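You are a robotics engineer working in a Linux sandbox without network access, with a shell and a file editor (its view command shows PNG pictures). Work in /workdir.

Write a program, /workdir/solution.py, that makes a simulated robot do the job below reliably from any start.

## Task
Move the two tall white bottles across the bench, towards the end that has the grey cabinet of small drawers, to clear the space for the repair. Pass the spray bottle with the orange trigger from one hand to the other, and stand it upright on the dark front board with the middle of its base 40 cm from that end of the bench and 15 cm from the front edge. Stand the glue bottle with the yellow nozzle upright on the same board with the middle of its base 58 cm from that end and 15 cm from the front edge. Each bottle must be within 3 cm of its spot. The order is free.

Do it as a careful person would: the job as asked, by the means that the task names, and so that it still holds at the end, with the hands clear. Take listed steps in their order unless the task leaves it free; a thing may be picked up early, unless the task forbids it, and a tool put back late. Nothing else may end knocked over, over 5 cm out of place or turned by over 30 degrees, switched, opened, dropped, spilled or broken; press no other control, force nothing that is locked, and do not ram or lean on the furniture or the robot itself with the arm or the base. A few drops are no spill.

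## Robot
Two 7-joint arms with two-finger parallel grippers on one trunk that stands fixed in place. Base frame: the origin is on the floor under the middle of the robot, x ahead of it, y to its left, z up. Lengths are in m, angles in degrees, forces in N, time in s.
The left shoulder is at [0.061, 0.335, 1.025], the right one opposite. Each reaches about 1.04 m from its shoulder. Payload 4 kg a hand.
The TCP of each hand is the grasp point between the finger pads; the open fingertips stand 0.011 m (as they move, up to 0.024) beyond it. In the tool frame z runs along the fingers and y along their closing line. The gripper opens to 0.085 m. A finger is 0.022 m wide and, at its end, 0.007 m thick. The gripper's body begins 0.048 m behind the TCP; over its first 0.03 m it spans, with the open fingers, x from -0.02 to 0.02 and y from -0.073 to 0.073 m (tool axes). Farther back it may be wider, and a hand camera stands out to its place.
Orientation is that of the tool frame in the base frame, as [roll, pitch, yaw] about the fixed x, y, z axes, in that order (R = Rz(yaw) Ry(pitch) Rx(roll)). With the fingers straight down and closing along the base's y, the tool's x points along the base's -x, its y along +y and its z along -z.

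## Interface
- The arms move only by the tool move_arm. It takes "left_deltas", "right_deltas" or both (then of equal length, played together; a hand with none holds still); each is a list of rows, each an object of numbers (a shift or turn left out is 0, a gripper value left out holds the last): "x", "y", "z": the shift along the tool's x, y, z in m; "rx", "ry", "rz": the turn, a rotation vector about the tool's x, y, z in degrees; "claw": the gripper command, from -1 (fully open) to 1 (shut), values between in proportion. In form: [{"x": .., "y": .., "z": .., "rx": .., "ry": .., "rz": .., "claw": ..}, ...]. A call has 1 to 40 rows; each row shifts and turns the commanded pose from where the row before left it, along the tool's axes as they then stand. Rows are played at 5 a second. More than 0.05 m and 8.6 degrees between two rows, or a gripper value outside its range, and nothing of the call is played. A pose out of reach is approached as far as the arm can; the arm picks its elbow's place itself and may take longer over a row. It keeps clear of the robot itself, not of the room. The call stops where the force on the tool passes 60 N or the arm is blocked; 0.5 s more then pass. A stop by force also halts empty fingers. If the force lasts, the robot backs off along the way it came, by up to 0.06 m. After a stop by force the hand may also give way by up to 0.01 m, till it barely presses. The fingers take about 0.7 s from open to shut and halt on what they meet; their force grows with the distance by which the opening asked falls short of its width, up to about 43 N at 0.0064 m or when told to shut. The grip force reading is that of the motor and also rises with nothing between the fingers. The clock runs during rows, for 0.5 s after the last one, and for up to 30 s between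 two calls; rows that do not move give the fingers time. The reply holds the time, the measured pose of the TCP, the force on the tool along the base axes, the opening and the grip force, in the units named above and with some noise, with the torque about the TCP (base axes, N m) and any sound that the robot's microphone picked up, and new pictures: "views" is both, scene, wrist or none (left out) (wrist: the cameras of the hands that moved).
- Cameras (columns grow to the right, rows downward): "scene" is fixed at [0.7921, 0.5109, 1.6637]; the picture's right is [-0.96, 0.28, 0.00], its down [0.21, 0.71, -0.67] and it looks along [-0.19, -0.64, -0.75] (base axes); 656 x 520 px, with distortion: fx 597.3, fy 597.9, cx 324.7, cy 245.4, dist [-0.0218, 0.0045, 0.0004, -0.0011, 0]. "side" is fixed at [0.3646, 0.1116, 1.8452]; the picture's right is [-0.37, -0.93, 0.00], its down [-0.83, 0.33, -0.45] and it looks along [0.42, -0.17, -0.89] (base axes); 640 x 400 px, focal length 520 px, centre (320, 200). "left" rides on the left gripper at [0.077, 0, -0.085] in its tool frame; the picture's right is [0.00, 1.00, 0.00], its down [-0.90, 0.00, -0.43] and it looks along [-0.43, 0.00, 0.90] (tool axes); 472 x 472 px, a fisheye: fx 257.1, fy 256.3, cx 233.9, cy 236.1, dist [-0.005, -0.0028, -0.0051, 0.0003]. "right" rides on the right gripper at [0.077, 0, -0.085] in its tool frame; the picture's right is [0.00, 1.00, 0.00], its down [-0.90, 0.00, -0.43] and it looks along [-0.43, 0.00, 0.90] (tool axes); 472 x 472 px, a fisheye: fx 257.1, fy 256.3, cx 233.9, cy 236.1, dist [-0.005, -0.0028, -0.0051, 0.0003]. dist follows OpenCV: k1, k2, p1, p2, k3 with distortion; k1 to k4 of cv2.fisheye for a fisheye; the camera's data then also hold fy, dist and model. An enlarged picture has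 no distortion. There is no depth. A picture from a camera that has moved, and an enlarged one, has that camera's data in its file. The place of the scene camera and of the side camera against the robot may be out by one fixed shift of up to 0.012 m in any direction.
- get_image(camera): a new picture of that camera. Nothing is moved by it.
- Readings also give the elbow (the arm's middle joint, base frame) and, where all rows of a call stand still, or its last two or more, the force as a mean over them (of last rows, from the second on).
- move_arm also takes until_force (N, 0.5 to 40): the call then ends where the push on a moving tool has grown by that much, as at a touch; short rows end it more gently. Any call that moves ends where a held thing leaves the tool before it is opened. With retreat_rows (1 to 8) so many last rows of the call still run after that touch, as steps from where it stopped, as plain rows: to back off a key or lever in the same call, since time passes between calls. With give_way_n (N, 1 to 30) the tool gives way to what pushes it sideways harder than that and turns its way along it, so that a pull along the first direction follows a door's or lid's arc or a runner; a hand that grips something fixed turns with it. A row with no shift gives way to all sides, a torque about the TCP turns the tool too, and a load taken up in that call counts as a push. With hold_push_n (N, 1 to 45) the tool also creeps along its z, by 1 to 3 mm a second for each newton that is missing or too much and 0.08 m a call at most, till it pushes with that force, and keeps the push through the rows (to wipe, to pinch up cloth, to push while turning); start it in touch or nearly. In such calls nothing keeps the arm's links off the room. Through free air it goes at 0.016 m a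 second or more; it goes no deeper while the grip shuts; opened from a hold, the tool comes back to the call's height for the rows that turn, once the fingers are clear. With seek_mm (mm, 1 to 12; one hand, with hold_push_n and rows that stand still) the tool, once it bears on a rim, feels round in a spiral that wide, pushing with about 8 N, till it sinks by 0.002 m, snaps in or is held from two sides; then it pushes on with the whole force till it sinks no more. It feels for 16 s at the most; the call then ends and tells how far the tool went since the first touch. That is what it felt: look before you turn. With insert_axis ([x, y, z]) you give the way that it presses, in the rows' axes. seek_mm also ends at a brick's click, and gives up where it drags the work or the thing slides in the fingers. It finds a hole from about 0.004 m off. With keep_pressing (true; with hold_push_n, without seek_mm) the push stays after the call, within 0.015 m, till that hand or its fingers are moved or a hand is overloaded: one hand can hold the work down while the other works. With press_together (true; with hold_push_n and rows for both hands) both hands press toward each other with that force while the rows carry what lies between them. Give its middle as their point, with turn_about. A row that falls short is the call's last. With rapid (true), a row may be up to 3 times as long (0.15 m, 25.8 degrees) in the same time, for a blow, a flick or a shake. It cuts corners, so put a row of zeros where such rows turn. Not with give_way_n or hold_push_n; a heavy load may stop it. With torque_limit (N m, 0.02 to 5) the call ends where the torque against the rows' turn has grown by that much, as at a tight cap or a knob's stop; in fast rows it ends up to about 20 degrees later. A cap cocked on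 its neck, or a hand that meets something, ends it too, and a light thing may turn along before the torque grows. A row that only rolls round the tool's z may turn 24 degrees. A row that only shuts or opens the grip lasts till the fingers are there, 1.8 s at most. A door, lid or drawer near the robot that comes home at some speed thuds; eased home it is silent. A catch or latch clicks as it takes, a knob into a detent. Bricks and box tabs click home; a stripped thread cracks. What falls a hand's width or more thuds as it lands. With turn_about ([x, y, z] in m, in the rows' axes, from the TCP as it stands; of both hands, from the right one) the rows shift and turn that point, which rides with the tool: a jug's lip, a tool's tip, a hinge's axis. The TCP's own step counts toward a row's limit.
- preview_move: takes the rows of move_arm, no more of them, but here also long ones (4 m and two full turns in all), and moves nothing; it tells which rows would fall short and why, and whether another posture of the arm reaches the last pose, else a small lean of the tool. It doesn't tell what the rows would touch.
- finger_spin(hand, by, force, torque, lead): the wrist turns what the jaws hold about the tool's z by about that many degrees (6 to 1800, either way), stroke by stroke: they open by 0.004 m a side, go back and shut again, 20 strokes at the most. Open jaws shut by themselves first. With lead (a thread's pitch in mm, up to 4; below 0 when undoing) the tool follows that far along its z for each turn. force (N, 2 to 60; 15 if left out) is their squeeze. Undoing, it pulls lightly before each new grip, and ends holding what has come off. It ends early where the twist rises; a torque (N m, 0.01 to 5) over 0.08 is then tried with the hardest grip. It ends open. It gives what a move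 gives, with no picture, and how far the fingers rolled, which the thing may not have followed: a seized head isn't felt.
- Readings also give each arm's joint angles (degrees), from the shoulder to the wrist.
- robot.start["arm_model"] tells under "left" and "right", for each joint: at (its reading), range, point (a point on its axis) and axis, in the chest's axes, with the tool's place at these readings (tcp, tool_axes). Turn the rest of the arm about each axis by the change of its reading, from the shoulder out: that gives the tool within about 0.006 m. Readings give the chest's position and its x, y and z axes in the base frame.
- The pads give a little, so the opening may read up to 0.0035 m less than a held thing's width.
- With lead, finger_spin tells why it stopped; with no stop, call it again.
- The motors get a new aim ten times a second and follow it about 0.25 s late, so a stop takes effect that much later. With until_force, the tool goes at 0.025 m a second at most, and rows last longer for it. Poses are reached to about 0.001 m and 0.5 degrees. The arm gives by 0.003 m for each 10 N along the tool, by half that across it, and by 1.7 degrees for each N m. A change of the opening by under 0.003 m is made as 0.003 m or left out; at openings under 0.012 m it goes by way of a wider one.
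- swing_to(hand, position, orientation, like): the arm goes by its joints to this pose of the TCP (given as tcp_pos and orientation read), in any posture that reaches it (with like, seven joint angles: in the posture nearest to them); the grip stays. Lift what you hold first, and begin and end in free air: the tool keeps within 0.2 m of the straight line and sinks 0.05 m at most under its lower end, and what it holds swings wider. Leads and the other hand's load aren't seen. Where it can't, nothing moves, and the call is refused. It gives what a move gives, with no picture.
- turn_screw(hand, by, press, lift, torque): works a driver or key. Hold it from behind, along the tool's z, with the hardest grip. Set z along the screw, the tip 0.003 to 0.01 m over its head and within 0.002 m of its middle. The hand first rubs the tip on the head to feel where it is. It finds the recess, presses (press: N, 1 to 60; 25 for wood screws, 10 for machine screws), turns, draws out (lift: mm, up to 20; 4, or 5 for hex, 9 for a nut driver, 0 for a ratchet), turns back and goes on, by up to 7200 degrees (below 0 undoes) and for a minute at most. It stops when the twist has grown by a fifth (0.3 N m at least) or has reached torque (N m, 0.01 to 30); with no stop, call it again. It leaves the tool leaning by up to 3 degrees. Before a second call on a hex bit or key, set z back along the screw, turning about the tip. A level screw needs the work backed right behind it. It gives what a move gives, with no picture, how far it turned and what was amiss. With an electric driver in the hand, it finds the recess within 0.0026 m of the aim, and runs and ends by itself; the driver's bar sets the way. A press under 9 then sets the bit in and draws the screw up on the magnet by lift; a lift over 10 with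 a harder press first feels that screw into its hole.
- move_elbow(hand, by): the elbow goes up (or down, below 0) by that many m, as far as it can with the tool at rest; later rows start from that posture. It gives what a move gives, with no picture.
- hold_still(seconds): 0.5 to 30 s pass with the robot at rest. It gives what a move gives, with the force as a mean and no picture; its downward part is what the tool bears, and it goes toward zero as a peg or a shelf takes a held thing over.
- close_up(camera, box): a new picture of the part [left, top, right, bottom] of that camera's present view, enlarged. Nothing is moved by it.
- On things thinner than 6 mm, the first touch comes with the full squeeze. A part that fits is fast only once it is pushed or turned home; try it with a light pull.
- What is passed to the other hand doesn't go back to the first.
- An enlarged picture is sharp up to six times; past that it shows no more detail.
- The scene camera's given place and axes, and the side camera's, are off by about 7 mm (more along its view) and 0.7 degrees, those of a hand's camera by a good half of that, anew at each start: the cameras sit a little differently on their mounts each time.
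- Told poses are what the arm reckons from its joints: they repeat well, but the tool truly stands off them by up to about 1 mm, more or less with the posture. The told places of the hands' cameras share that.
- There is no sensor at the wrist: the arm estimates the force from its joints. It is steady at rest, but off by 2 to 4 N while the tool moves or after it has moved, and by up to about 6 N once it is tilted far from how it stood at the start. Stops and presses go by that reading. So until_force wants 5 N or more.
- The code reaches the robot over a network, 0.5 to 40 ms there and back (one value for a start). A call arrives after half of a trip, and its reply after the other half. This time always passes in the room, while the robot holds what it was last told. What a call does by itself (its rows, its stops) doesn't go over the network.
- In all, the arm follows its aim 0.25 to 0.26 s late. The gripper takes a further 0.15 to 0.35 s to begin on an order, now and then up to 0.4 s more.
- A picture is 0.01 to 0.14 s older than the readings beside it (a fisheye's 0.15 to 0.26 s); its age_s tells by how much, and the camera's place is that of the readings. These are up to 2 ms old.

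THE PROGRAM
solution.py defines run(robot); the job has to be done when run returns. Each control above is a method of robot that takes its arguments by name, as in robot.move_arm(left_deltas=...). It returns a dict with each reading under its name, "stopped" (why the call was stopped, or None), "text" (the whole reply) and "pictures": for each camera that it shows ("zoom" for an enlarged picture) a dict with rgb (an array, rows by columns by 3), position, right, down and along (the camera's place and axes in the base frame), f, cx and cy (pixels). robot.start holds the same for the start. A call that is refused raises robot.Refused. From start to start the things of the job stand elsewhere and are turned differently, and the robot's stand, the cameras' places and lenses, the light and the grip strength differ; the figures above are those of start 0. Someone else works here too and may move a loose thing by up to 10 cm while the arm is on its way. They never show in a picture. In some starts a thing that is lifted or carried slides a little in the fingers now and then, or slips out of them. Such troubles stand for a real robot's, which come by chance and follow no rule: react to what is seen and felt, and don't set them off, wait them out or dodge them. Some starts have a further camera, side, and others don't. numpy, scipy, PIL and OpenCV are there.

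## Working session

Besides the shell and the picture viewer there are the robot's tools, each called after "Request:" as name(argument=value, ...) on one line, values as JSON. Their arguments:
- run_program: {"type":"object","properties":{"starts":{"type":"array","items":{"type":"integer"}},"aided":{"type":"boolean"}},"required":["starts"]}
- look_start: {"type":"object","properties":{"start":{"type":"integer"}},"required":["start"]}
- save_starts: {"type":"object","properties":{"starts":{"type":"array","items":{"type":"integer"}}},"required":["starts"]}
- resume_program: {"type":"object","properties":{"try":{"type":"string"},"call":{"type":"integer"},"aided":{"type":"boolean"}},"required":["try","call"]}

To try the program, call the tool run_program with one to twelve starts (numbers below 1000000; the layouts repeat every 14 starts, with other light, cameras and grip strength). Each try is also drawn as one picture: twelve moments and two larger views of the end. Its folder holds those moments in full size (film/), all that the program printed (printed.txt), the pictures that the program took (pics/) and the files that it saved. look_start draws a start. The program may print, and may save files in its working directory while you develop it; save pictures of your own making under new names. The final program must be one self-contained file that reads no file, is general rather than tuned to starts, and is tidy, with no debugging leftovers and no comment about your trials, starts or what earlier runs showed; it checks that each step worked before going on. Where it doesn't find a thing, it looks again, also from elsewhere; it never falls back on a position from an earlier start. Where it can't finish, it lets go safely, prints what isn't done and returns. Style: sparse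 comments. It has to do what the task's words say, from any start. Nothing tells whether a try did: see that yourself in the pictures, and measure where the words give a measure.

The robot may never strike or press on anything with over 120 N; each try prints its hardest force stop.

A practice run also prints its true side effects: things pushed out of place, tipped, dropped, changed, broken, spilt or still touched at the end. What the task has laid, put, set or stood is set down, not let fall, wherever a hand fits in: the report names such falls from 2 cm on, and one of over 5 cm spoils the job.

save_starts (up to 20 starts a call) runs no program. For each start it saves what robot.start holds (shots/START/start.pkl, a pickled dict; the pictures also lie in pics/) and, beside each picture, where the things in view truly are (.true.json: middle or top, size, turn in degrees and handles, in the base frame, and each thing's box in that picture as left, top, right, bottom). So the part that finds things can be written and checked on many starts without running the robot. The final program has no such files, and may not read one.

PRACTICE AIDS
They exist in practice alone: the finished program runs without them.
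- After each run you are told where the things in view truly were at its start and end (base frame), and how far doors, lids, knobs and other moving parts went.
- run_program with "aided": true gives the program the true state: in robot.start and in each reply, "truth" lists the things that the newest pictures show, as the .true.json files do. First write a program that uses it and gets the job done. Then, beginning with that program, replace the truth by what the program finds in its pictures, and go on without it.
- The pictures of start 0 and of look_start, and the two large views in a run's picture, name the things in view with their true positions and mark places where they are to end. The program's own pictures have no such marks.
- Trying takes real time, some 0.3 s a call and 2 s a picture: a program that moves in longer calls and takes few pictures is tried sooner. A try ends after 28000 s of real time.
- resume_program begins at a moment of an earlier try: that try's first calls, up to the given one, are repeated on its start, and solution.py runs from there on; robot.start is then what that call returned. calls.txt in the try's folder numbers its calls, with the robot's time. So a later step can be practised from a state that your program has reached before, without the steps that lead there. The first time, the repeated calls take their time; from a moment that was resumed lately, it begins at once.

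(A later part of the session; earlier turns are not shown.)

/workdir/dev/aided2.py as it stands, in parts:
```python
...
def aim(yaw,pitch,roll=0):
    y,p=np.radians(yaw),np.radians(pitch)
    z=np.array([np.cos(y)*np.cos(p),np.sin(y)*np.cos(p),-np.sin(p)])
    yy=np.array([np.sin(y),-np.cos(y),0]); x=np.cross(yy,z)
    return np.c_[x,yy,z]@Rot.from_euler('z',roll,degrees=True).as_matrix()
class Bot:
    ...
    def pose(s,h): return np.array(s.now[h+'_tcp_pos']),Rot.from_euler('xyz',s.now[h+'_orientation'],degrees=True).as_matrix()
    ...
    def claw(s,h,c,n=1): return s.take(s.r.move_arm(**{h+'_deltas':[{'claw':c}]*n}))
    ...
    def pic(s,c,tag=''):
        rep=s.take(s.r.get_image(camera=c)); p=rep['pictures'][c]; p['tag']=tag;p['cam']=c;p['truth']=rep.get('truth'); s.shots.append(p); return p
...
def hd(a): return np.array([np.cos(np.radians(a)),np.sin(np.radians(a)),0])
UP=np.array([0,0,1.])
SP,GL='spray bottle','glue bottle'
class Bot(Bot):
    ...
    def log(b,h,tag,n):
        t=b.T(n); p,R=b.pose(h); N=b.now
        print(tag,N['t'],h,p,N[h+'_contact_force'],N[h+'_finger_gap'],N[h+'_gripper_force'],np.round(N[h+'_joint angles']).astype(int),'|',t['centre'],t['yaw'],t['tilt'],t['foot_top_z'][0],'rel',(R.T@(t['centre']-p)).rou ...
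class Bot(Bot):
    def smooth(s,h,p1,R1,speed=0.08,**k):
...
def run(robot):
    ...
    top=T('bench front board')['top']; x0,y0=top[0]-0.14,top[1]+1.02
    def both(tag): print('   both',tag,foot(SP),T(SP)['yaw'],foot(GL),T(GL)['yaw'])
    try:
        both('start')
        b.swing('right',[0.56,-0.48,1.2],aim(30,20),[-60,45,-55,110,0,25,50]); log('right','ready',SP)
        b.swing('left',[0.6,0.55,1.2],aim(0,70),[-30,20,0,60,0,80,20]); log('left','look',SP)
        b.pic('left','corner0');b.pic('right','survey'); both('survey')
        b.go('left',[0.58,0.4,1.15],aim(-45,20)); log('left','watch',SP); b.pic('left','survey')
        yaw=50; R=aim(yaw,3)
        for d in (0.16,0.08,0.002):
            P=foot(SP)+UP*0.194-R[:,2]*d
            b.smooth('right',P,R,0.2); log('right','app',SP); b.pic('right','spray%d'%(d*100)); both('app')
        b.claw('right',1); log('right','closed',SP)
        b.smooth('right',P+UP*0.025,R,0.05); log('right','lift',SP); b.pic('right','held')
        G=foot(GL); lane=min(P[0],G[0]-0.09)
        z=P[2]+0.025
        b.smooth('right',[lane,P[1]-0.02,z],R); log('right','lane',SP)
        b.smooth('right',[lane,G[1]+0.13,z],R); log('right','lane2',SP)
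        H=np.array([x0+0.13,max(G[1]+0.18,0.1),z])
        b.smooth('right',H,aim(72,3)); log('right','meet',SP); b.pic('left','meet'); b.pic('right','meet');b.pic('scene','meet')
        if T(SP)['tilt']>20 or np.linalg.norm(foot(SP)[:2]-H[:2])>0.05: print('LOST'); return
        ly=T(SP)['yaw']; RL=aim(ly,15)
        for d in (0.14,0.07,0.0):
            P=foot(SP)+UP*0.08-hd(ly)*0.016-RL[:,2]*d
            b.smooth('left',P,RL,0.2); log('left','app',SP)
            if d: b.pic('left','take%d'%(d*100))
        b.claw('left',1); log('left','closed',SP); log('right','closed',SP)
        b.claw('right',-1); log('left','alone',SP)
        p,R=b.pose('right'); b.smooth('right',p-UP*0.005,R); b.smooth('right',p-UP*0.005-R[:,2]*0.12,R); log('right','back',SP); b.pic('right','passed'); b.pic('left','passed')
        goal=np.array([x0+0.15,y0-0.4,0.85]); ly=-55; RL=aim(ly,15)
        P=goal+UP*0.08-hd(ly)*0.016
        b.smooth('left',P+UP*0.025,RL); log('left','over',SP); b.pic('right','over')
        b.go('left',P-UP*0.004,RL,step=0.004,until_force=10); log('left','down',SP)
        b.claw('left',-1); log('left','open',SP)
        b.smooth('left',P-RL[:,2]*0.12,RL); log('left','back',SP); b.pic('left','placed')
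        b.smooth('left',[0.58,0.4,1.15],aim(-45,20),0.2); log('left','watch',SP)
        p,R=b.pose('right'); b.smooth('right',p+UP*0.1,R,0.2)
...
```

Request:
run_program(starts=[1,2,3,4,5,7,8,9,10,11,12,13], aided=true)

```text
start 1: the program ran to its end; ended at 41 s after 21 calls; force stops 0; side effects: sprayer tipped; back cover was pushed out of place; picture: runs/009_start1/film.png
truly, at the start (base frame, m): spray bottle middle [0.833, -0.224, 0.985], turned -90.0 degrees; bench front board top [0.78, -0.29, 0.85], turned -90.0 degrees; glue bottle middle [0.809, -0.065, 0.937], turned 50.0 degrees
truly, at the end (base frame, m): spray bottle middle [0.917, 0.047, 0.886], turned -101.0 degrees; bench front board top [0.78, -0.29, 0.85], turned -90.0 degrees; glue bottle middle [0.809, -0.065, 0.937], turned 50.0 degrees; spray bottle trigger middle [1.013, 0.065, 0.891], turned to -0.0 degrees (shut 0.0, open 20.0); insulating tape middle [0.97, 0.28, 0.859], turned -90.0 degrees; transmitter back cover middle [1.056, 0.045, 0.862], turned 94.0 degrees; pliers middle [0.982, 0.403, 0.858], turned 10.0 degrees; glass dish middle [1.09, 0.27, 0.868], turned -90.0 degrees; art brush middle [1.02, 0.35, 0.855], turned 2.0 degrees; corroded battery plug middle [1.007, -0.2, 0.887], turned 63.0 degrees; work lamp middle [1.207, 0.006, 1.124], turned -90.0 degrees
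truly, parts that move: spray bottle trigger turns from 0 (shut) to 20 (open) degrees: -0 at the start, -0 to -0 on the way, -0 at the end; left stick yoke turns from -28 (shut) to 28 (open) degrees: 0.4 at the start, 0.4 to 0.4 on the way, 0.4 at the end; left control stick turns from 0 (shut) to 28 (open) degrees: 0 at the start, 0 to 0 on the way, 0 at the end; right stick yoke turns from -28 (shut) to 28 (open) degrees: 0.4 at the start, 0.4 to 0.4 on the way, 0.4 at the end; yellow toggle switch turns from -14 (shut) to 14 (open) degrees: 14 at the start, 14 to 14 on the way, 14 at the end; right control stick turns from 0 (shut) to 28 (open) degrees: 0 at the start, 0 to 0 on the way, 0 at the end; aerial tip slides from 0 (shut) to 145 (open) mm: -0 at the start, -0 to -0 on the way, -0 at the end

start 2: the program ran to its end; ended at 92 s after 58 calls; force stops 0; side effects: none; picture: runs/009_start2/film.png
truly, at the start (base frame, m): spray bottle middle [0.853, -0.274, 0.985], turned -90.0 degrees; bench front board top [0.78, -0.34, 0.85], turned -90.0 degrees; glue bottle middle [0.88, -0.159, 0.937], turned 121.0 degrees; spray bottle trigger middle [0.853, -0.238, 1.075], turned to -0.0 degrees (shut 0.0, open 20.0)
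truly, at the end (base frame, m): spray bottle middle [0.79, 0.28, 0.985], turned -55.0 degrees; bench front board top [0.78, -0.34, 0.85], turned -90.0 degrees; glue bottle middle [0.79, 0.1, 0.937], turned 151.0 degrees; spray bottle trigger middle [0.769, 0.31, 1.075], turned to -0.0 degrees (shut 0.0, open 20.0); insulating tape middle [0.97, 0.23, 0.859], turned -90.0 degrees; transmitter back cover middle [0.978, 0.011, 0.862], turned 94.0 degrees; pliers middle [0.982, 0.353, 0.858], turned 10.0 degrees; art brush middle [1.02, 0.3, 0.855], turned 2.0 degrees; glass dish middle [1.09, 0.22, 0.868], turned -90.0 degrees; flat screwdriver middle [1.02, 0.45, 0.865], turned -5.0 degrees
truly, parts that move: spray bottle trigger turns from 0 (shut) to 20 (open) degrees: -0 at the start, -0 to -0 on the way, -0 at the end; left stick yoke turns from -28 (shut) to 28 (open) degrees: 0.4 at the start, 0.4 to 0.4 on the way, 0.4 at the end; right stick yoke turns from -28 (shut) to 28 (open) degrees: 0.4 at the start, 0.4 to 0.4 on the way, 0.4 at the end; left control stick turns from 0 (shut) to 28 (open) degrees: 0 at the start, 0 to 0 on the way, 0 at the end; yellow toggle switch turns from -14 (shut) to 14 (open) degrees: 14 at the start, 14 to 14 on the way, 14 at the end; right control stick turns from 0 (shut) to 28 (open) degrees: 0 at the start, 0 to 0 on the way, 0 at the end; aerial tip slides from 0 (shut) to 145 (open) mm: -0 at the start, -0 to -0 on the way, -0 at the end; lamp knob turns from 0 (shut) to 90 (open) degrees: 90 at the start, 90 to 90 on the way, 90 at the end

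start 3: the program ran to its end; ended at 86 s after 58 calls; force stops 0; side effects: none; picture: runs/009_start3/film.png
truly, at the start (base frame, m): spray bottle middle [0.726, -0.196, 0.985], turned -90.0 degrees; bench front board top [0.73, -0.34, 0.85], turned -90.0 degrees; glue bottle middle [0.76, -0.086, 0.937], turned 148.0 degrees; spray bottle trigger middle [0.726, -0.159, 1.075], turned to -0.0 degrees (shut 0.0, open 20.0)
truly, at the end (base frame, m): spray bottle middle [0.743, 0.275, 0.985], turned -56.0 degrees; bench front board top [0.73, -0.34, 0.85], turned -90.0 degrees; glue bottle middle [0.724, 0.109, 0.938], turned 150.0 degrees; spray bottle trigger middle [0.723, 0.305, 1.075], turned to -0.0 degrees (shut 0.0, open 20.0); insulating tape middle [0.92, 0.23, 0.859], turned -90.0 degrees; transmitter back cover middle [0.928, 0.011, 0.862], turned 94.0 degrees; pliers middle [0.932, 0.352, 0.858], turned 10.0 degrees; art brush middle [0.97, 0.3, 0.855], turned 2.0 degrees; glass dish middle [1.04, 0.22, 0.868], turned -90.0 degrees; flat screwdriver middle [0.97, 0.45, 0.865], turned -5.0 degrees
truly, parts that move: spray bottle trigger turns from 0 (shut) to 20 (open) degrees: -0 at the start, -0 to -0 on the way, -0 at the end; left stick yoke turns from -28 (shut) to 28 (open) degrees: 0.4 at the start, 0.4 to 0.4 on the way, 0.4 at the end; right stick yoke turns from -28 (shut) to 28 (open) degrees: 0.4 at the start, 0.4 to 0.4 on the way, 0.4 at the end; left control stick turns from 0 (shut) to 28 (open) degrees: 0 at the start, 0 to 0 on the way, 0 at the end; right control stick turns from 0 (shut) to 28 (open) degrees: 0 at the start, 0 to 0 on the way, 0 at the end; yellow toggle switch turns from -14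 (shut) to 14 (open) degrees: 14 at the start, 14 to 14 on the way, 14 at the end; aerial tip slides from 0 (shut) to 145 (open) mm: -0 at the start, -0 to -0 on the way, -0 at the end; lamp knob turns from 0 (shut) to 90 (open) degrees: 90 at the start, 90 to 90 on the way, 90 at the end

start 4: the program ran to its end; ended at 92 s after 58 calls; force stops 0; side effects: none; picture: runs/009_start4/film.png
truly, at the start (base frame, m): spray bottle middle [0.733, -0.34, 0.985], turned -90.0 degrees; bench front board top [0.73, -0.34, 0.85], turned -90.0 degrees; glue bottle middle [0.696, -0.097, 0.937], turned -137.0 degrees
truly, at the end (base frame, m): spray bottle middle [0.744, 0.269, 0.985], turned -68.0 degrees; bench front board top [0.73, -0.34, 0.85], turned -90.0 degrees; glue bottle middle [0.742, 0.1, 0.937], turned -145.0 degrees; spray bottle trigger middle [0.73, 0.303, 1.075], turned to -0.0 degrees (shut 0.0, open 20.0); transmitter back cover middle [0.928, 0.011, 0.862], turned 94.0 degrees; insulating tape middle [0.92, 0.23, 0.859], turned -90.0 degrees; corroded battery plug middle [0.957, -0.25, 0.887], turned 63.0 degrees; pliers middle [0.932, 0.352, 0.858], turned 10.0 degrees; art brush middle [0.97, 0.3, 0.855], turned 2.0 degrees; glass dish middle [1.04, 0.22, 0.868], turned -90.0 degrees
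truly, parts that move: spray bottle trigger turns from 0 (shut) to 20 (open) degrees: -0 at the start, -0 to -0 on the way, -0 at the end; left stick yoke turns from -28 (shut) to 28 (open) degrees: 0.4 at the start, 0.4 to 0.4 on the way, 0.4 at the end; left control stick turns from 0 (shut) to 28 (open) degrees: 0 at the start, 0 to 0 on the way, 0 at the end; right stick yoke turns from -28 (shut) to 28 (open) degrees: 0.4 at the start, 0.4 to 0.4 on the way, 0.4 at the end; right control stick turns from 0 (shut) to 28 (open) degrees: 0 at the start, 0 to 0 on the way, 0 at the end; red toggle switch turns from -14 (shut) to 14 (open) degrees: 14 at the start, 14 to 14 on the way, 14 at the end; yellow toggle switch turns from -14 (shut) to 14 (open) degrees: 14 at the start, 14 to 14 on the way, 14 at the end; lamp knob turns from 0 (shut) to 90 (open) degrees: 90 at the start, 90 to 90 on the way, 90 at the end

start 5: the program ran to its end; ended at 94 s after 58 calls; force stops 0; side effects: none; picture: runs/009_start5/film.png
truly, at the start (base frame, m): spray bottle middle [0.722, -0.357, 0.985], turned -90.0 degrees; bench front board top [0.73, -0.34, 0.85], turned -90.0 degrees; glue bottle middle [0.721, -0.123, 0.937], turned -122.0 degrees
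truly, at the end (base frame, m): spray bottle middle [0.74, 0.28, 0.985], turned -55.0 degrees; bench front board top [0.73, -0.34, 0.85], turned -90.0 degrees; glue bottle middle [0.722, 0.085, 0.937], turned -145.0 degrees; spray bottle trigger middle [0.719, 0.31, 1.075], turned to -0.0 degrees (shut 0.0, open 20.0); transmitter back cover middle [0.928, 0.011, 0.862], turned 94.0 degrees; insulating tape middle [0.92, 0.23, 0.859], turned -90.0 degrees; corroded battery plug middle [0.957, -0.25, 0.887], turned 63.0 degrees; pliers middle [0.932, 0.352, 0.858], turned 10.0 degrees; art brush middle [0.97, 0.3, 0.855], turned 2.0 degrees; glass dish middle [1.04, 0.22, 0.868], turned -90.0 degrees
truly, parts that move: spray bottle trigger turns from 0 (shut) to 20 (open) degrees: -0 at the start, -0 to -0 on the way, -0 at the end; left stick yoke turns from -28 (shut) to 28 (open) degrees: 0.4 at the start, 0.4 to 0.4 on the way, 0.4 at the end; left control stick turns from 0 (shut) to 28 (open) degrees: 0 at the start, 0 to 0 on the way, 0 at the end; right stick yoke turns from -28 (shut) to 28 (open) degrees: 0.4 at the start, 0.4 to 0.4 on the way, 0.4 at the end; aerial tip slides from 0 (shut) to 145 (open) mm: -0 at the start, -0 to -0 on the way, -0 at the end; right control stick turns from 0 (shut) to 28 (open) degrees: 0 at the start, 0 to 0 on the way, 0 at the end; lamp knob turns from 0 (shut) to 90 (open) degrees: 90 at the start, 90 to 90 on the way, 90 at the end; red toggle switch turns from -14 (shut) to 14 (open) degrees: 14 at the start, 14 to 14 on the way, 14 at the end

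start 7: the program ran to its end; ended at 99 s after 58 calls; force stops 0; side effects: none; picture: runs/009_start7/film.png
truly, at the start (base frame, m): spray bottle middle [0.786, -0.453, 0.985], turned -90.0 degrees; bench front board top [0.73, -0.39, 0.85], turned -90.0 degrees; glue bottle middle [0.765, -0.175, 0.937], turned -86.0 degrees
truly, at the end (base frame, m): spray bottle middle [0.742, 0.228, 0.985], turned -54.0 degrees; bench front board top [0.73, -0.39, 0.85], turned -90.0 degrees; glue bottle middle [0.744, 0.047, 0.937], turned -42.0 degrees; spray bottle trigger middle [0.721, 0.258, 1.075], turned to -0.0 degrees (shut 0.0, open 20.0); insulating tape middle [0.92, 0.18, 0.859], turned -90.0 degrees; transmitter back cover middle [0.928, -0.039, 0.862], turned 94.0 degrees; pliers middle [0.932, 0.303, 0.858], turned 10.0 degrees; art brush middle [0.97, 0.25, 0.855], turned 2.0 degrees; glass dish middle [1.04, 0.17, 0.868], turned -90.0 degrees; flat screwdriver middle [0.97, 0.4, 0.865], turned -5.0 degrees
truly, parts that move: spray bottle trigger turns from 0 (shut) to 20 (open) degrees: -0 at the start, -0 to -0 on the way, -0 at the end; left stick yoke turns from -28 (shut) to 28 (open) degrees: 0.4 at the start, 0.4 to 0.4 on the way, 0.4 at the end; right stick yoke turns from -28 (shut) to 28 (open) degrees: 0.4 at the start, 0.4 to 0.4 on the way, 0.4 at the end; right control stick turns from 0 (shut) to 28 (open) degrees: 0 at the start, 0 to 0 on the way, 0 at the end; left control stick turns from 0 (shut) to 28 (open) degrees: 0 at the start, 0 to 0 on the way, 0 at the end; lamp knob turns from 0 (shut) to 90 (open) degrees: 90 at the start, 90 to 90 on the way, 90 at the end

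start 8: the program ran to its end; ended at 43 s after 21 calls; force stops 0; side effects: sprayer tipped; picture: runs/009_start8/film.png
truly, at the start (base frame, m): spray bottle middle [0.808, -0.399, 0.985], turned -90.0 degrees; bench front board top [0.73, -0.34, 0.85], turned -90.0 degrees; glue bottle middle [0.782, -0.127, 0.937], turned 88.0 degrees
truly, at the end (base frame, m): spray bottle middle [0.826, -0.019, 0.891], turned -80.0 degrees; bench front board top [0.73, -0.34, 0.85], turned -90.0 degrees; glue bottle middle [0.782, -0.127, 0.937], turned 88.0 degrees; spray bottle trigger middle [0.909, 0.032, 0.899], turned to -0.0 degrees (shut 0.0, open 20.0); transmitter back cover middle [0.929, 0.011, 0.862], turned 94.0 degrees; insulating tape middle [0.92, 0.23, 0.859], turned -90.0 degrees; pliers middle [0.932, 0.352, 0.858], turned 10.0 degrees; art brush middle [0.97, 0.3, 0.855], turned 2.0 degrees; glass dish middle [1.04, 0.22, 0.868], turned -90.0 degrees
truly, parts that move: spray bottle trigger turns from 0 (shut) to 20 (open) degrees: -0 at the start, -0 to -0 on the way, -0 at the end; left stick yoke turns from -28 (shut) to 28 (open) degrees: 0.4 at the start, 0.4 to 0.4 on the way, 0.4 at the end; left control stick turns from 0 (shut) to 28 (open) degrees: 0 at the start, 0 to 0 on the way, 0 at the end; right stick yoke turns from -28 (shut) to 28 (open) degrees: 0.4 at the start, 0.4 to 0.4 on the way, 0.4 at the end; yellow toggle switch turns from -14 (shut) to 14 (open) degrees: 14 at the start, 14 to 14 on the way, 14 at the end

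start 9: the program ran to its end; ended at 41 s after 21 calls; force stops 0; side effects: none; picture: runs/009_start9/film.png
truly, at the start (base frame, m): spray bottle middle [0.755, -0.29, 0.985], turned -90.0 degrees; bench front board top [0.73, -0.29, 0.85], turned -90.0 degrees; glue bottle middle [0.745, -0.095, 0.937], turned -113.0 degrees
truly, at the end (base frame, m): spray bottle middle [0.669, -0.287, 0.985], turned -100.0 degrees; bench front board top [0.73, -0.29, 0.85], turned -90.0 degrees; glue bottle middle [0.745, -0.095, 0.937], turned -113.0 degrees; transmitter back cover middle [0.928, 0.061, 0.862], turned 94.0 degrees; insulating tape middle [0.92, 0.28, 0.859], turned -90.0 degrees; spray bottle trigger middle [0.675, -0.251, 1.075], turned to -0.0 degrees (shut 0.0, open 20.0); pliers middle [0.932, 0.402, 0.858], turned 10.0 degrees; glass dish middle [1.04, 0.27, 0.868], turned -90.0 degrees; art brush middle [0.97, 0.35, 0.855], turned 2.0 degrees; corroded battery plug middle [0.957, -0.2, 0.887], turned 63.0 degrees; corroded charge port middle [1.002, -0.189, 0.887], turned -110.0 degrees; work lamp middle [1.157, 0.006, 1.124], turned -90.0 degrees
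truly, parts that move: spray bottle trigger turns from 0 (shut) to 20 (open) degrees: -0 at the start, -0 to -0 on the way, -0 at the end; left stick yoke turns from -28 (shut) to 28 (open) degrees: 0.4 at the start, 0.4 to 0.4 on the way, 0.4 at the end; right stick yoke turns from -28 (shut) to 28 (open) degrees: 0.4 at the start, 0.4 to 0.4 on the way, 0.4 at the end; right control stick turns from 0 (shut) to 28 (open) degrees: 0 at the start, 0 to 0 on the way, 0 at the end; left control stick turns from 0 (shut) to 28 (open) degrees: 0 at the start, 0 to 0 on the way, 0 at the end; yellow toggle switch turns from -14 (shut) to 14 (open) degrees: 14 at the start, 14 to 14 on the way, 14 at the end

start 10: the program ran to its end; ended at 102 s after 58 calls; force stops 0; side effects: none; picture: runs/009_start10/film.png
truly, at the start (base frame, m): spray bottle middle [0.853, -0.423, 0.985], turned -90.0 degrees; bench front board top [0.78, -0.39, 0.85], turned -90.0 degrees; glue bottle middle [0.865, -0.209, 0.937], turned -71.0 degrees
truly, at the end (base frame, m): spray bottle middle [0.791, 0.23, 0.985], turned -55.0 degrees; bench front board top [0.78, -0.39, 0.85], turned -90.0 degrees; glue bottle middle [0.792, 0.05, 0.937], turned -40.0 degrees; spray bottle trigger middle [0.77, 0.26, 1.075], turned to -0.0 degrees (shut 0.0, open 20.0); insulating tape middle [0.97, 0.18, 0.859], turned -90.0 degrees; transmitter back cover middle [0.978, -0.039, 0.862], turned 94.0 degrees; pliers middle [0.982, 0.302, 0.858], turned 10.0 degrees; art brush middle [1.02, 0.25, 0.855], turned 2.0 degrees; glass dish middle [1.09, 0.17, 0.868], turned -90.0 degrees; flat screwdriver middle [1.02, 0.4, 0.865], turned -5.0 degrees
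truly, parts that move: spray bottle trigger turns from 0 (shut) to 20 (open) degrees: -0 at the start, -0 to -0 on the way, -0 at the end; left stick yoke turns from -28 (shut) to 28 (open) degrees: 0.4 at the start, 0.4 to 0.4 on the way, 0.4 at the end; left control stick turns from 0 (shut) to 28 (open) degrees: 0 at the start, 0 to 0 on the way, 0 at the end; right stick yoke turns from -28 (shut) to 28 (open) degrees: 0.4 at the start, 0.4 to 0.4 on the way, 0.4 at the end; right control stick turns from 0 (shut) to 28 (open) degrees: 0 at the start, 0 to 0 on the way, 0 at the end; yellow toggle switch turns from -14 (shut) to 14 (open) degrees: 14 at the start, 14 to 14 on the way, 14 at the end; lamp knob turns from 0 (shut) to 90 (open) degrees: 90 at the start, 90 to 90 on the way, 90 at the end

start 11: the program ran to its end; ended at 90 s after 58 calls; force stops 0; side effects: none; picture: runs/009_start11/film.png
truly, at the start (base frame, m): spray bottle middle [0.718, -0.248, 0.985], turned -90.0 degrees; bench front board top [0.68, -0.34, 0.85], turned -90.0 degrees; glue bottle middle [0.695, -0.11, 0.937], turned 5.0 degrees
truly, at the end (base frame, m): spray bottle middle [0.694, 0.273, 0.985], turned -55.0 degrees; bench front board top [0.68, -0.34, 0.85], turned -90.0 degrees; glue bottle middle [0.673, 0.087, 0.937], turned 35.0 degrees; spray bottle trigger middle [0.673, 0.303, 1.075], turned to -0.0 degrees (shut 0.0, open 20.0); transmitter back cover middle [0.878, 0.011, 0.862], turned 94.0 degrees; insulating tape middle [0.87, 0.23, 0.859], turned -90.0 degrees; pliers middle [0.882, 0.352, 0.858], turned 10.0 degrees; corroded battery plug middle [0.907, -0.25, 0.887], turned 63.0 degrees; flat screwdriver middle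 [0.92, 0.45, 0.865], turned -5.0 degrees; art brush middle [0.92, 0.3, 0.855], turned 2.0 degrees; glass dish middle [0.99, 0.22, 0.868], turned -90.0 degrees
truly, parts that move: spray bottle trigger turns from 0 (shut) to 20 (open) degrees: -0 at the start, -0 to -0 on the way, -0 at the end; right stick yoke turns from -28 (shut) to 28 (open) degrees: 0.4 at the start, 0.4 to 0.4 on the way, 0.4 at the end; left stick yoke turns from -28 (shut) to 28 (open) degrees: 0.4 at the start, 0.4 to 0.4 on the way, 0.4 at the end; left control stick turns from 0 (shut) to 28 (open) degrees: 0 at the start, 0 to 0 on the way, 0 at the end; yellow toggle switch turns from -14 (shut) to 14 (open) degrees: 14 at the start, 14 to 14 on the way, 14 at the end; right control stick turns from 0 (shut) to 28 (open) degrees: 0 at the start, 0 to 0 on the way, 0 at the end; aerial tip slides from 0 (shut) to 145 (open) mm: -0 at the start, -0 to -0 on the way, -0 at the end; lamp knob turns from 0 (shut) to 90 (open) degrees: 90 at the start, 90 to 90 on the way, 90 at the end

start 12: the program ran to its end; ended at 94 s after 58 calls; force stops 0; side effects: none; picture: runs/009_start12/film.png
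truly, at the start (base frame, m): spray bottle middle [0.731, -0.253, 0.985], turned -90.0 degrees; bench front board top [0.73, -0.29, 0.85], turned -90.0 degrees; glue bottle middle [0.735, -0.116, 0.937], turned -105.0 degrees
truly, at the end (base frame, m): spray bottle middle [0.743, 0.329, 0.985], turned -55.0 degrees; bench front board top [0.73, -0.29, 0.85], turned -90.0 degrees; glue bottle middle [0.741, 0.149, 0.937], turned -135.0 degrees; spray bottle trigger middle [0.722, 0.359, 1.075], turned to -0.0 degrees (shut 0.0, open 20.0); transmitter back cover middle [0.928, 0.061, 0.862], turned 94.0 degrees; insulating tape middle [0.92, 0.28, 0.859], turned -90.0 degrees; corroded battery plug middle [0.957, -0.2, 0.887], turned 63.0 degrees; pliers middle [0.932, 0.402, 0.858], turned 10.0 degrees; art brush middle [0.97, 0.35, 0.855], turned 2.0 degrees; glass dish middle [1.04, 0.27, 0.868], turned -90.0 degrees
truly, parts that move: spray bottle trigger turns from 0 (shut) to 20 (open) degrees: -0 at the start, -0 to -0 on the way, -0 at the end; left stick yoke turns from -28 (shut) to 28 (open) degrees: 0.4 at the start, 0.4 to 0.4 on the way, 0.4 at the end; left control stick turns from 0 (shut) to 28 (open) degrees: 0 at the start, 0 to 0 on the way, 0 at the end; right stick yoke turns from -28 (shut) to 28 (open) degrees: 0.4 at the start, 0.4 to 0.4 on the way, 0.4 at the end; right control stick turns from 0 (shut) to 28 (open) degrees: 0 at the start, 0 to 0 on the way, 0 at the end; yellow toggle switch turns from -14 (shut) to 14 (open) degrees: 14 at the start, 14 to 14 on the way, 14 at the end; lamp knob turns from 0 (shut) to 90 (open) degrees: 90 at the start, 90 to 90 on the way, 90 at the end; aerial tip slides from 0 (shut) to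 145 (open) mm: -0 at the start, -0 to -0 on the way, -0 at the end

start 13: the program ran to its end; ended at 95 s after 58 calls; force stops 0; side effects: none; picture: runs/009_start13/film.png
truly, at the start (base frame, m): spray bottle middle [0.713, -0.306, 0.985], turned -90.0 degrees; bench front board top [0.68, -0.29, 0.85], turned -90.0 degrees; glue bottle middle [0.679, -0.039, 0.937], turned -26.0 degrees
truly, at the end (base frame, m): spray bottle middle [0.689, 0.329, 0.985], turned -55.0 degrees; bench front board top [0.68, -0.29, 0.85], turned -90.0 degrees; glue bottle middle [0.692, 0.148, 0.937], turned -30.0 degrees; spray bottle trigger middle [0.668, 0.359, 1.075], turned to -0.0 degrees (shut 0.0, open 20.0); insulating tape middle [0.87, 0.28, 0.859], turned -90.0 degrees; transmitter back cover middle [0.878, 0.061, 0.862], turned 94.0 degrees; pliers middle [0.882, 0.402, 0.858], turned 10.0 degrees; art brush middle [0.92, 0.35, 0.855], turned 2.0 degrees; glass dish middle [0.99, 0.27, 0.868], turned -90.0 degrees; flat screwdriver middle [0.92, 0.5, 0.865], turned -5.0 degrees; corroded battery plug middle [0.907, -0.2, 0.887], turned 63.0 degrees
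truly, parts that move: spray bottle trigger turns from 0 (shut) to 20 (open) degrees: -0 at the start, -0 to -0 on the way, -0 at the end; left stick yoke turns from -28 (shut) to 28 (open) degrees: 0.4 at the start, 0.4 to 0.4 on the way, 0.4 at the end; left control stick turns from 0 (shut) to 28 (open) degrees: 0 at the start, 0 to 0 on the way, 0 at the end; right stick yoke turns from -28 (shut) to 28 (open) degrees: 0.4 at the start, 0.4 to 0.4 on the way, 0.4 at the end; right control stick turns from 0 (shut) to 28 (open) degrees: 0 at the start, 0 to 0 on the way, 0 at the end; red toggle switch turns from -14 (shut) to 14 (open) degrees: 14 at the start, 14 to 14 on the way, 14 at the end; yellow toggle switch turns from -14 (shut) to 14 (open) degrees: 14 at the start, 14 to 14 on the way, 14 at the end; lamp knob turns from 0 (shut) to 90 (open) degrees: 90 at the start, 90 to 90 on the way, 90 at the end
```

```bash
cd /workdir; for s in 1 8 9; do echo == $s; grep -E "^(closed|lift|lane|meet|STOP|EXTRA|LOST)" runs/009_start$s/log.txt | cut -c1-260; done; for s in 1 2 3 4 5 7 8 9 10 11 12 13; do echo -n "$s: "; grep both runs/009_start$s/log.txt | cut -d' ' -f6- | uniq | wc -l; done; grep -c EXTRA runs/009*/log.txt | tr '\n' ' '
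```

```text
== 1
closed 27.9 right [ 0.8317 -0.2256  1.0446] [1.6, 1.9, -1.0] 0.0297 31.8 [-42  86 -87  73   0  20  86] | [0.833, -0.224, 0.985] -90.0 0 0.85 rel [-0.059 -0.     0.005]
lift 29.2 right [ 0.8319 -0.2257  1.0684] [1.2, 3.6, -10.2] 0.0297 31.7 [-42  84 -88  72   0  21  84] | [0.833, -0.224, 1.009] -89.0 1 0.873 rel [-0.059 -0.     0.005]
lane 32.1 right [ 0.7184 -0.2448  1.0697] [2.6, 2.7, -7.8] 0.0297 32.0 [-57  82 -89  96   0  11  83] | [0.719, -0.243, 1.01] -90.0 0 0.875 rel [-0.06  -0.001  0.005]
STOPPED stopped in row 31 (right hand): the held thing left the tool; the commanded pose is now the measured one
EXTRA [('stopped in row 31 (right hand)', 'the held thing left the tool; the commanded pose is now the measured one')]
lane2 38.9 right [0.7212 0.0641 1.0727] [1.3, 4.2, 0.4] 0.0 26.1 [-19  78 -85  96  -4 -26  81] | [0.745, 0.085, 0.989] -100.0 7 0.847 rel [-0.082  0.005  0.035]
meet 41.1 right [0.7704 0.115  1.0691] [0.8, 1.9, -1.3] 0.0 25.9 [-10  83 -86  60  -1  23  83] | [0.918, 0.049, 0.886] -102.0 87 0.845 rel [-0.183  0.161 -0.007]
LOST
== 8
closed 28.2 right [ 0.8074 -0.4004  1.044 ] [-1.1, 0.4, -0.3] 0.03 27.4 [-54  86 -87  61  -2  43  88] | [0.808, -0.398, 0.985] -90.0 0 0.85 rel [-0.059 -0.001  0.005]
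lift 29.5 right [ 0.8065 -0.3992  1.0689] [-2.3, 1.2, -7.8] 0.03 26.5 [-54  84 -87  61  -2  43  86] | [0.807, -0.397, 1.01] -90.0 1 0.874 rel [-0.059 -0.001  0.005]
lane 32.4 right [ 0.6914 -0.4207  1.0686] [0.0, 2.1, -9.7] 0.0292 26.1 [-71  83 -89  84  -3  37  87] | [0.692, -0.419, 1.006] -86.0 0 0.871 rel [-0.062 -0.001  0.005]
STOPPED stopped in row 32 (right hand): the held thing left the tool; the commanded pose is now the measured one
EXTRA [('stopped in row 32 (right hand)', 'the held thing left the tool; the commanded pose is now the measured one')]
lane2 39.3 right [ 0.692  -0.0394  1.0699] [-1.7, 1.9, -1.8] 0.0 19.9 [-35  80 -88 106  -5 -21  85] | [0.72, -0.035, 0.986] -85.0 6 0.849 rel [-0.083  0.019  0.026]
meet 42.6 right [0.7202 0.1002 1.069 ] [-1.2, 1.1, -3.2] 0.0 19.5 [-16  82 -86  74  -2  14  84] | [0.826, -0.019, 0.891] -80.0 85 0.849 rel [-0.182  0.138 -0.071]
LOST
== 9
closed 27.7 right [ 0.7541 -0.2924  1.0444] [-1.5, -0.4, 1.4] 0.03 24.8 [-56  86 -88  86   0  20  87] | [0.754, -0.288, 0.985] -90.0 1 0.85 rel [-0.059 -0.003  0.006]
lift 29.2 right [ 0.7536 -0.2908  1.0684] [-2.0, 2.0, -9.6] 0.0295 25.3 [-56  83 -89  86  -1  20  85] | [0.752, -0.289, 1.006] -90.0 2 0.869 rel [-0.062 -0.003  0.003]
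STOPPED stopped in row 10 (right hand): the held thing left the tool; the commanded pose is now the measured one
EXTRA [('stopped in row 10 (right hand)', 'the held thing left the tool; the commanded pose is now the measured one')]
lane 31.5 right [ 0.6556 -0.3126  1.0713] [-2.0, -1.1, 0.1] 0.0 15.3 [-70  82 -90 103  -1  17  84] | [0.677, -0.282, 0.986] -85.0 3 0.848 rel [-0.083 -0.003  0.042]
STOPPED stopped in row 2 (right hand): the held thing left the tool; the commanded pose is now the measured one
EXTRA [('stopped in row 2 (right hand)', 'the held thing left the tool; the commanded pose is now the measured one')]
lane2 32.1 right [ 0.6554 -0.3134  1.0717] [-1.8, -1.6, 0.1] 0.0 18.9 [-70  82 -90 103  -2  17  84] | [0.678, -0.283, 0.986] -85.0 3 0.849 rel [-0.083 -0.002  0.043]
meet 40.6 right [0.7207 0.0994 1.0687] [-2.4, 0.5, -0.4] 0.0 19.0 [-16  82 -86  74  -1  15  84] | [0.669, -0.287, 0.985] -100.0 0 0.85 rel [-0.104  0.07  -0.379]
LOST
1: 1
2: 3
3: 3
4: 3
5: 3
7: 3
8: 1
9: 1
10: 3
11: 3
12: 3
13: 3
runs/009_start1/log.txt:1 runs/009_start10/log.txt:0 runs/009_start11/log.txt:0 runs/009_start12/log.txt:0 runs/009_start13/log.txt:0 runs/009_start2/log.txt:0 runs/009_start3/log.txt:0 runs/009_start4/log.txt:0 runs/009_start5/log.txt:0 runs/009_start7/log.txt:0 runs/009_start8/log.txt:1 runs/009_start9/log.txt:2 
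```

```bash
cd /workdir; for s in 4 5 11; do echo == $s; grep -E "^(closed|lift|lane|meet|STOP|EXTRA|LOST|alone|over|down|open)" runs/009_start$s/log.txt | sed -E 's/\[ *-?[0-9]+( +-?[0-9]+){6}\]//; s/(right|left) \[[^]]*\]/\1/' | cut -c1-170; done
```

```text
== 4
closed 27.1 right [0.8, -1.9, 1.4] 0.03 34.5  | [0.733, -0.34, 0.985] -90.0 0 0.85 rel [-0.059 -0.     0.005]
lift 28.5 right [-0.9, -2.0, -8.3] 0.03 34.9  | [0.733, -0.339, 1.009] -90.0 0 0.874 rel [-0.06  -0.001  0.005]
lane 31.6 right [-1.2, 0.1, -6.0] 0.03 35.0  | [0.607, -0.359, 1.009] -90.0 0 0.874 rel [-0.06  -0.001  0.006]
lane2 39.9 right [-1.3, -3.2, -8.0] 0.03 34.4  | [0.608, 0.035, 1.007] -90.0 0 0.872 rel [-0.059  0.     0.006]
meet 43.0 right [-0.2, -2.8, -7.4] 0.03 34.6  | [0.721, 0.102, 1.01] -68.0 1 0.874 rel [-0.059 -0.     0.006]
closed 50.2 left [-1.6, 1.4, 1.0] 0.0564 35.0  | [0.721, 0.102, 1.01] -68.0 1 0.874 rel [0.058 0.    0.001]
closed 50.2 right [-0.7, -1.4, -6.9] 0.03 35.1  | [0.721, 0.102, 1.01] -68.0 1 0.874 rel [-0.059 -0.     0.006]
alone 51.8 left [-1.6, 1.8, 0.4] 0.0564 34.7  | [0.721, 0.102, 1.009] -68.0 0 0.873 rel [ 0.058 -0.     0.   ]
over 59.8 left [-0.9, -2.2, 5.0] 0.0556 34.6  | [0.746, 0.268, 0.985] -68.0 1 0.85 rel [0.034 0.002 0.021]
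STOPPED stopped in row 3 (left hand): the force on the tool changed by as much as was asked; the commanded pose now lies on the row's line, as far along as the tool got
down 61.0 left [-2.8, -0.4, 0.3] 0.0556 34.5  | [0.746, 0.269, 0.985] -68.0 1 0.85 rel [0.034 0.002 0.022]
open 62.3 left [-1.1, 0.6, 1.4] 0.0852 0.0  | [0.744, 0.269, 0.985] -68.0 0 0.85 rel [0.034 0.004 0.019]
closed 79.7 right [-3.4, -0.5, 1.8] 0.04 34.1  | [0.697, -0.098, 0.938] -137.0 1 0.85 rel [ 0.016  0.001 -0.002]
lift 81.1 right [-0.4, -1.1, -1.8] 0.04 34.1  | [0.698, -0.097, 0.962] -137.0 0 0.874 rel [ 0.016  0.001 -0.002]
over 85.6 right [-1.2, -0.3, -3.0] 0.04 33.4  | [0.743, 0.1, 0.962] -145.0 1 0.874 rel [ 0.016  0.001 -0.002]
STOPPED stopped in row 8 (right hand): the force on the tool changed by as much as was asked; the commanded pose now lies on the row's line, as far along as the tool got
down 88.1 right [-0.5, -1.7, 2.3] 0.04 34.2  | [0.742, 0.099, 0.938] -145.0 0 0.85 rel [ 0.017  0.002 -0.002]
open 89.4 right [-1.2, -0.1, 1.0] 0.0852 0.1  | [0.742, 0.1, 0.937] -145.0 0 0.85 rel [ 0.016  0.001 -0.   ]
== 5
closed 26.3 right [0.3, -4.0, -3.0] 0.03 24.8  | [0.722, -0.357, 0.985] -90.0 0 0.85 rel [-0.059 -0.001  0.005]
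lift 27.6 right [-2.4, -2.8, -9.7] 0.03 25.1  | [0.721, -0.356, 1.009] -90.0 0 0.874 rel [-0.06  -0.001  0.005]
lane 29.9 right [-1.6, -3.9, -9.2] 0.03 24.7  | [0.631, -0.376, 1.009] -90.0 0 0.874 rel [-0.06  -0.002  0.005]
lane2 38.0 right [0.2, -3.0, -8.8] 0.03 24.4  | [0.633, 0.009, 1.008] -90.0 0 0.873 rel [-0.06  -0.001  0.005]
meet 41.1 right [-0.9, -2.3, -9.2] 0.03 24.6  | [0.719, 0.103, 1.009] -68.0 0 0.874 rel [-0.059 -0.001  0.005]
closed 48.1 left [-0.2, 1.0, -0.9] 0.0564 25.0  | [0.719, 0.103, 1.009] -68.0 0 0.874 rel [ 0.057 -0.001  0.   ]
closed 48.1 right [-1.9, -4.0, -9.2] 0.0295 25.3  | [0.719, 0.103, 1.009] -68.0 0 0.874 rel [-0.059 -0.001  0.005]
alone 49.8 left [0.5, 0.3, -3.7] 0.0564 24.9  | [0.719, 0.102, 1.007] -68.0 1 0.871 rel [ 0.057 -0.001  0.001]
over 57.7 left [-0.8, 0.4, -3.3] 0.0564 24.5  | [0.742, 0.28, 1.009] -55.0 1 0.873 rel [ 0.057 -0.001  0.002]
down 60.6 left [0.7, 0.5, 4.4] 0.0564 24.8  | [0.74, 0.28, 0.985] -55.0 0 0.85 rel [ 0.057 -0.     0.002]
open 62.8 left [-1.3, 1.3, -0.6] 0.0848 0.2  | [0.74, 0.28, 0.985] -55.0 0 0.85 rel [0.055 0.    0.002]
closed 81.9 right [-0.5, -2.9, -1.6] 0.04 24.4  | [0.721, -0.123, 0.938] -122.0 0 0.85 rel [ 0.016  0.    -0.002]
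lift 83.2 right [0.5, -3.0, -3.0] 0.04 24.5  | [0.721, -0.122, 0.961] -122.0 1 0.873 rel [ 0.016  0.    -0.002]
over 88.1 right [-0.4, -3.5, 2.4] 0.04 23.4  | [0.722, 0.086, 0.938] -145.0 1 0.85 rel [-0.016  0.001 -0.016]
STOPPED stopped in row 4 (right hand): the force on the tool changed by as much as was asked; the commanded pose now lies on the row's line, as far along as the tool got
down 89.3 right [0.3, -3.0, -1.3] 0.04 23.0  | [0.722, 0.086, 0.938] -145.0 1 0.85 rel [-0.016  0.001 -0.016]
open 90.6 right [-1.3, -2.2, -2.3] 0.0852 0.0  | [0.722, 0.085, 0.938] -145.0 0 0.85 rel [-0.015  0.002 -0.016]
== 11
closed 26.8 right [1.4, -2.2, 2.3] 0.03 40.5  | [0.717, -0.247, 0.985] -90.0 0 0.85 rel [-0.058 -0.002  0.006]
lift 28.3 right [1.8, -0.5, -7.7] 0.03 41.0  | [0.717, -0.246, 1.01] -89.0 1 0.875 rel [-0.059 -0.002  0.006]
lane 31.3 right [2.1, -1.0, -7.1] 0.03 40.9  | [0.606, -0.266, 1.011] -90.0 0 0.876 rel [-0.059 -0.002  0.006]
lane2 37.6 right [1.4, -2.4, -6.9] 0.0296 40.8  | [0.614, 0.034, 1.005] -85.0 3 0.868 rel [-0.062 -0.002  0.02 ]
meet 40.3 right [0.2, -1.1, -5.9] 0.0296 40.8  | [0.674, 0.117, 1.006] -64.0 3 0.868 rel [-0.062 -0.002  0.02 ]
closed 47.0 left [-4.1, 2.3, -0.3] 0.0568 40.4  | [0.675, 0.117, 1.006] -64.0 3 0.868 rel [ 0.06  -0.002  0.   ]
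closed 47.0 right [1.9, -1.0, -6.7] 0.0296 41.0  | [0.675, 0.117, 1.006] -64.0 3 0.868 rel [-0.062 -0.002  0.02 ]
alone 48.7 left [-1.9, 2.4, -4.8] 0.0564 39.6  | [0.674, 0.116, 1.005] -64.0 3 0.867 rel [ 0.061 -0.     0.   ]
over 56.5 left [-0.6, -1.1, -9.8] 0.056 38.4  | [0.691, 0.28, 1.008] -55.0 3 0.871 rel [ 0.055 -0.     0.003]
STOPPED stopped in row 8 (left hand): the force on the tool changed by as much as was asked; the commanded pose now lies on the row's line, as far along as the tool got
down 58.9 left [0.0, 0.0, -6.4] 0.056 38.1  | [0.691, 0.278, 0.986] -55.0 3 0.849 rel [0.055 0.    0.004]
open 60.4 left [-0.6, 0.5, -1.1] 0.0851 0.0  | [0.695, 0.273, 0.985] -55.0 0 0.85 rel [ 0.055 -0.     0.01 ]
closed 78.5 right [1.3, -1.0, -0.1] 0.0395 38.7  | [0.695, -0.109, 0.938] 6.0 0 0.85 rel [ 0.016 -0.    -0.003]
lift 79.9 right [1.7, -1.5, -2.8] 0.0395 38.6  | [0.695, -0.11, 0.962] 6.0 0 0.874 rel [ 0.016 -0.    -0.003]
over 84.6 right [2.2, -2.1, 1.9] 0.0395 39.5  | [0.672, 0.088, 0.938] 35.0 1 0.85 rel [-0.014 -0.001 -0.015]
STOPPED stopped in row 3 (right hand): the force on the tool changed by as much as was asked; the commanded pose now lies on the row's line, as far along as the tool got
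down 85.8 right [2.1, -1.4, 1.9] 0.0401 39.5  | [0.672, 0.088, 0.938] 35.0 1 0.85 rel [-0.014 -0.    -0.015]
open 87.3 right [1.5, -1.3, 0.7] 0.0851 0.0  | [0.673, 0.087, 0.937] 35.0 0 0.85 rel [-0.015  0.001 -0.015]
```

```bash
cd /workdir; python3 - <<'EOF'
s=open('dev/aided2.py').read()
s=s.replace("yaw=50; R=aim(yaw,3)","yaw=50; R=aim(yaw,-4)").replace("aim(72,3)","aim(72,-4)")
s=s.replace("""        b.smooth('right',[lane,P[1]-0.02,z],R); log('right','lane',SP)
        b.smooth('right',[lane,G[1]+0.13,z],R); log('right','lane2',SP)
""","""        for Q in ([lane,P[1]-0.02,z],[lane,G[1]+0.13,z]):
            p,_=b.pose('right'); n=int(np.ceil(np.linalg.norm(Q-p)/0.06))
            for i in range(n):
                rep=b.smooth('right',p+(Q-p)*(i+1)/n,R,0.06); log('right','lane',SP); b.pic('right','held')
                if rep['stopped']:
                    b.pic('left','lost'); b.pic('scene','lost'); b.claw('right',-1); log('right','lane-open',SP); b.pic('right','lost'); return
""")
s=s.replace("b.smooth('right',p-UP*0.005-R[:,2]*0.12,R)","b.smooth('right',p-UP*0.005-hd(72)*0.12,R)")
open('solution.py','w').write(s); open('dev/aided3.py','w').write(s)
EOF
cat > dev/lg.sh <<'EOF'
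#!/bin/bash
# usage: lg.sh run pattern starts...
r=$1; p=$2; shift; shift
for s in "$@"; do echo == $s; grep -E "^($p)" /workdir/runs/${r}_start$s/log.txt | sed -E 's/\[ *-?[0-9]+( +-?[0-9]+){6}\]//; s/(right|left) \[[^]]*\]/\1/' | cut -c1-170; done
EOF
chmod +x dev/lg.sh
```

```text
(no output)
```

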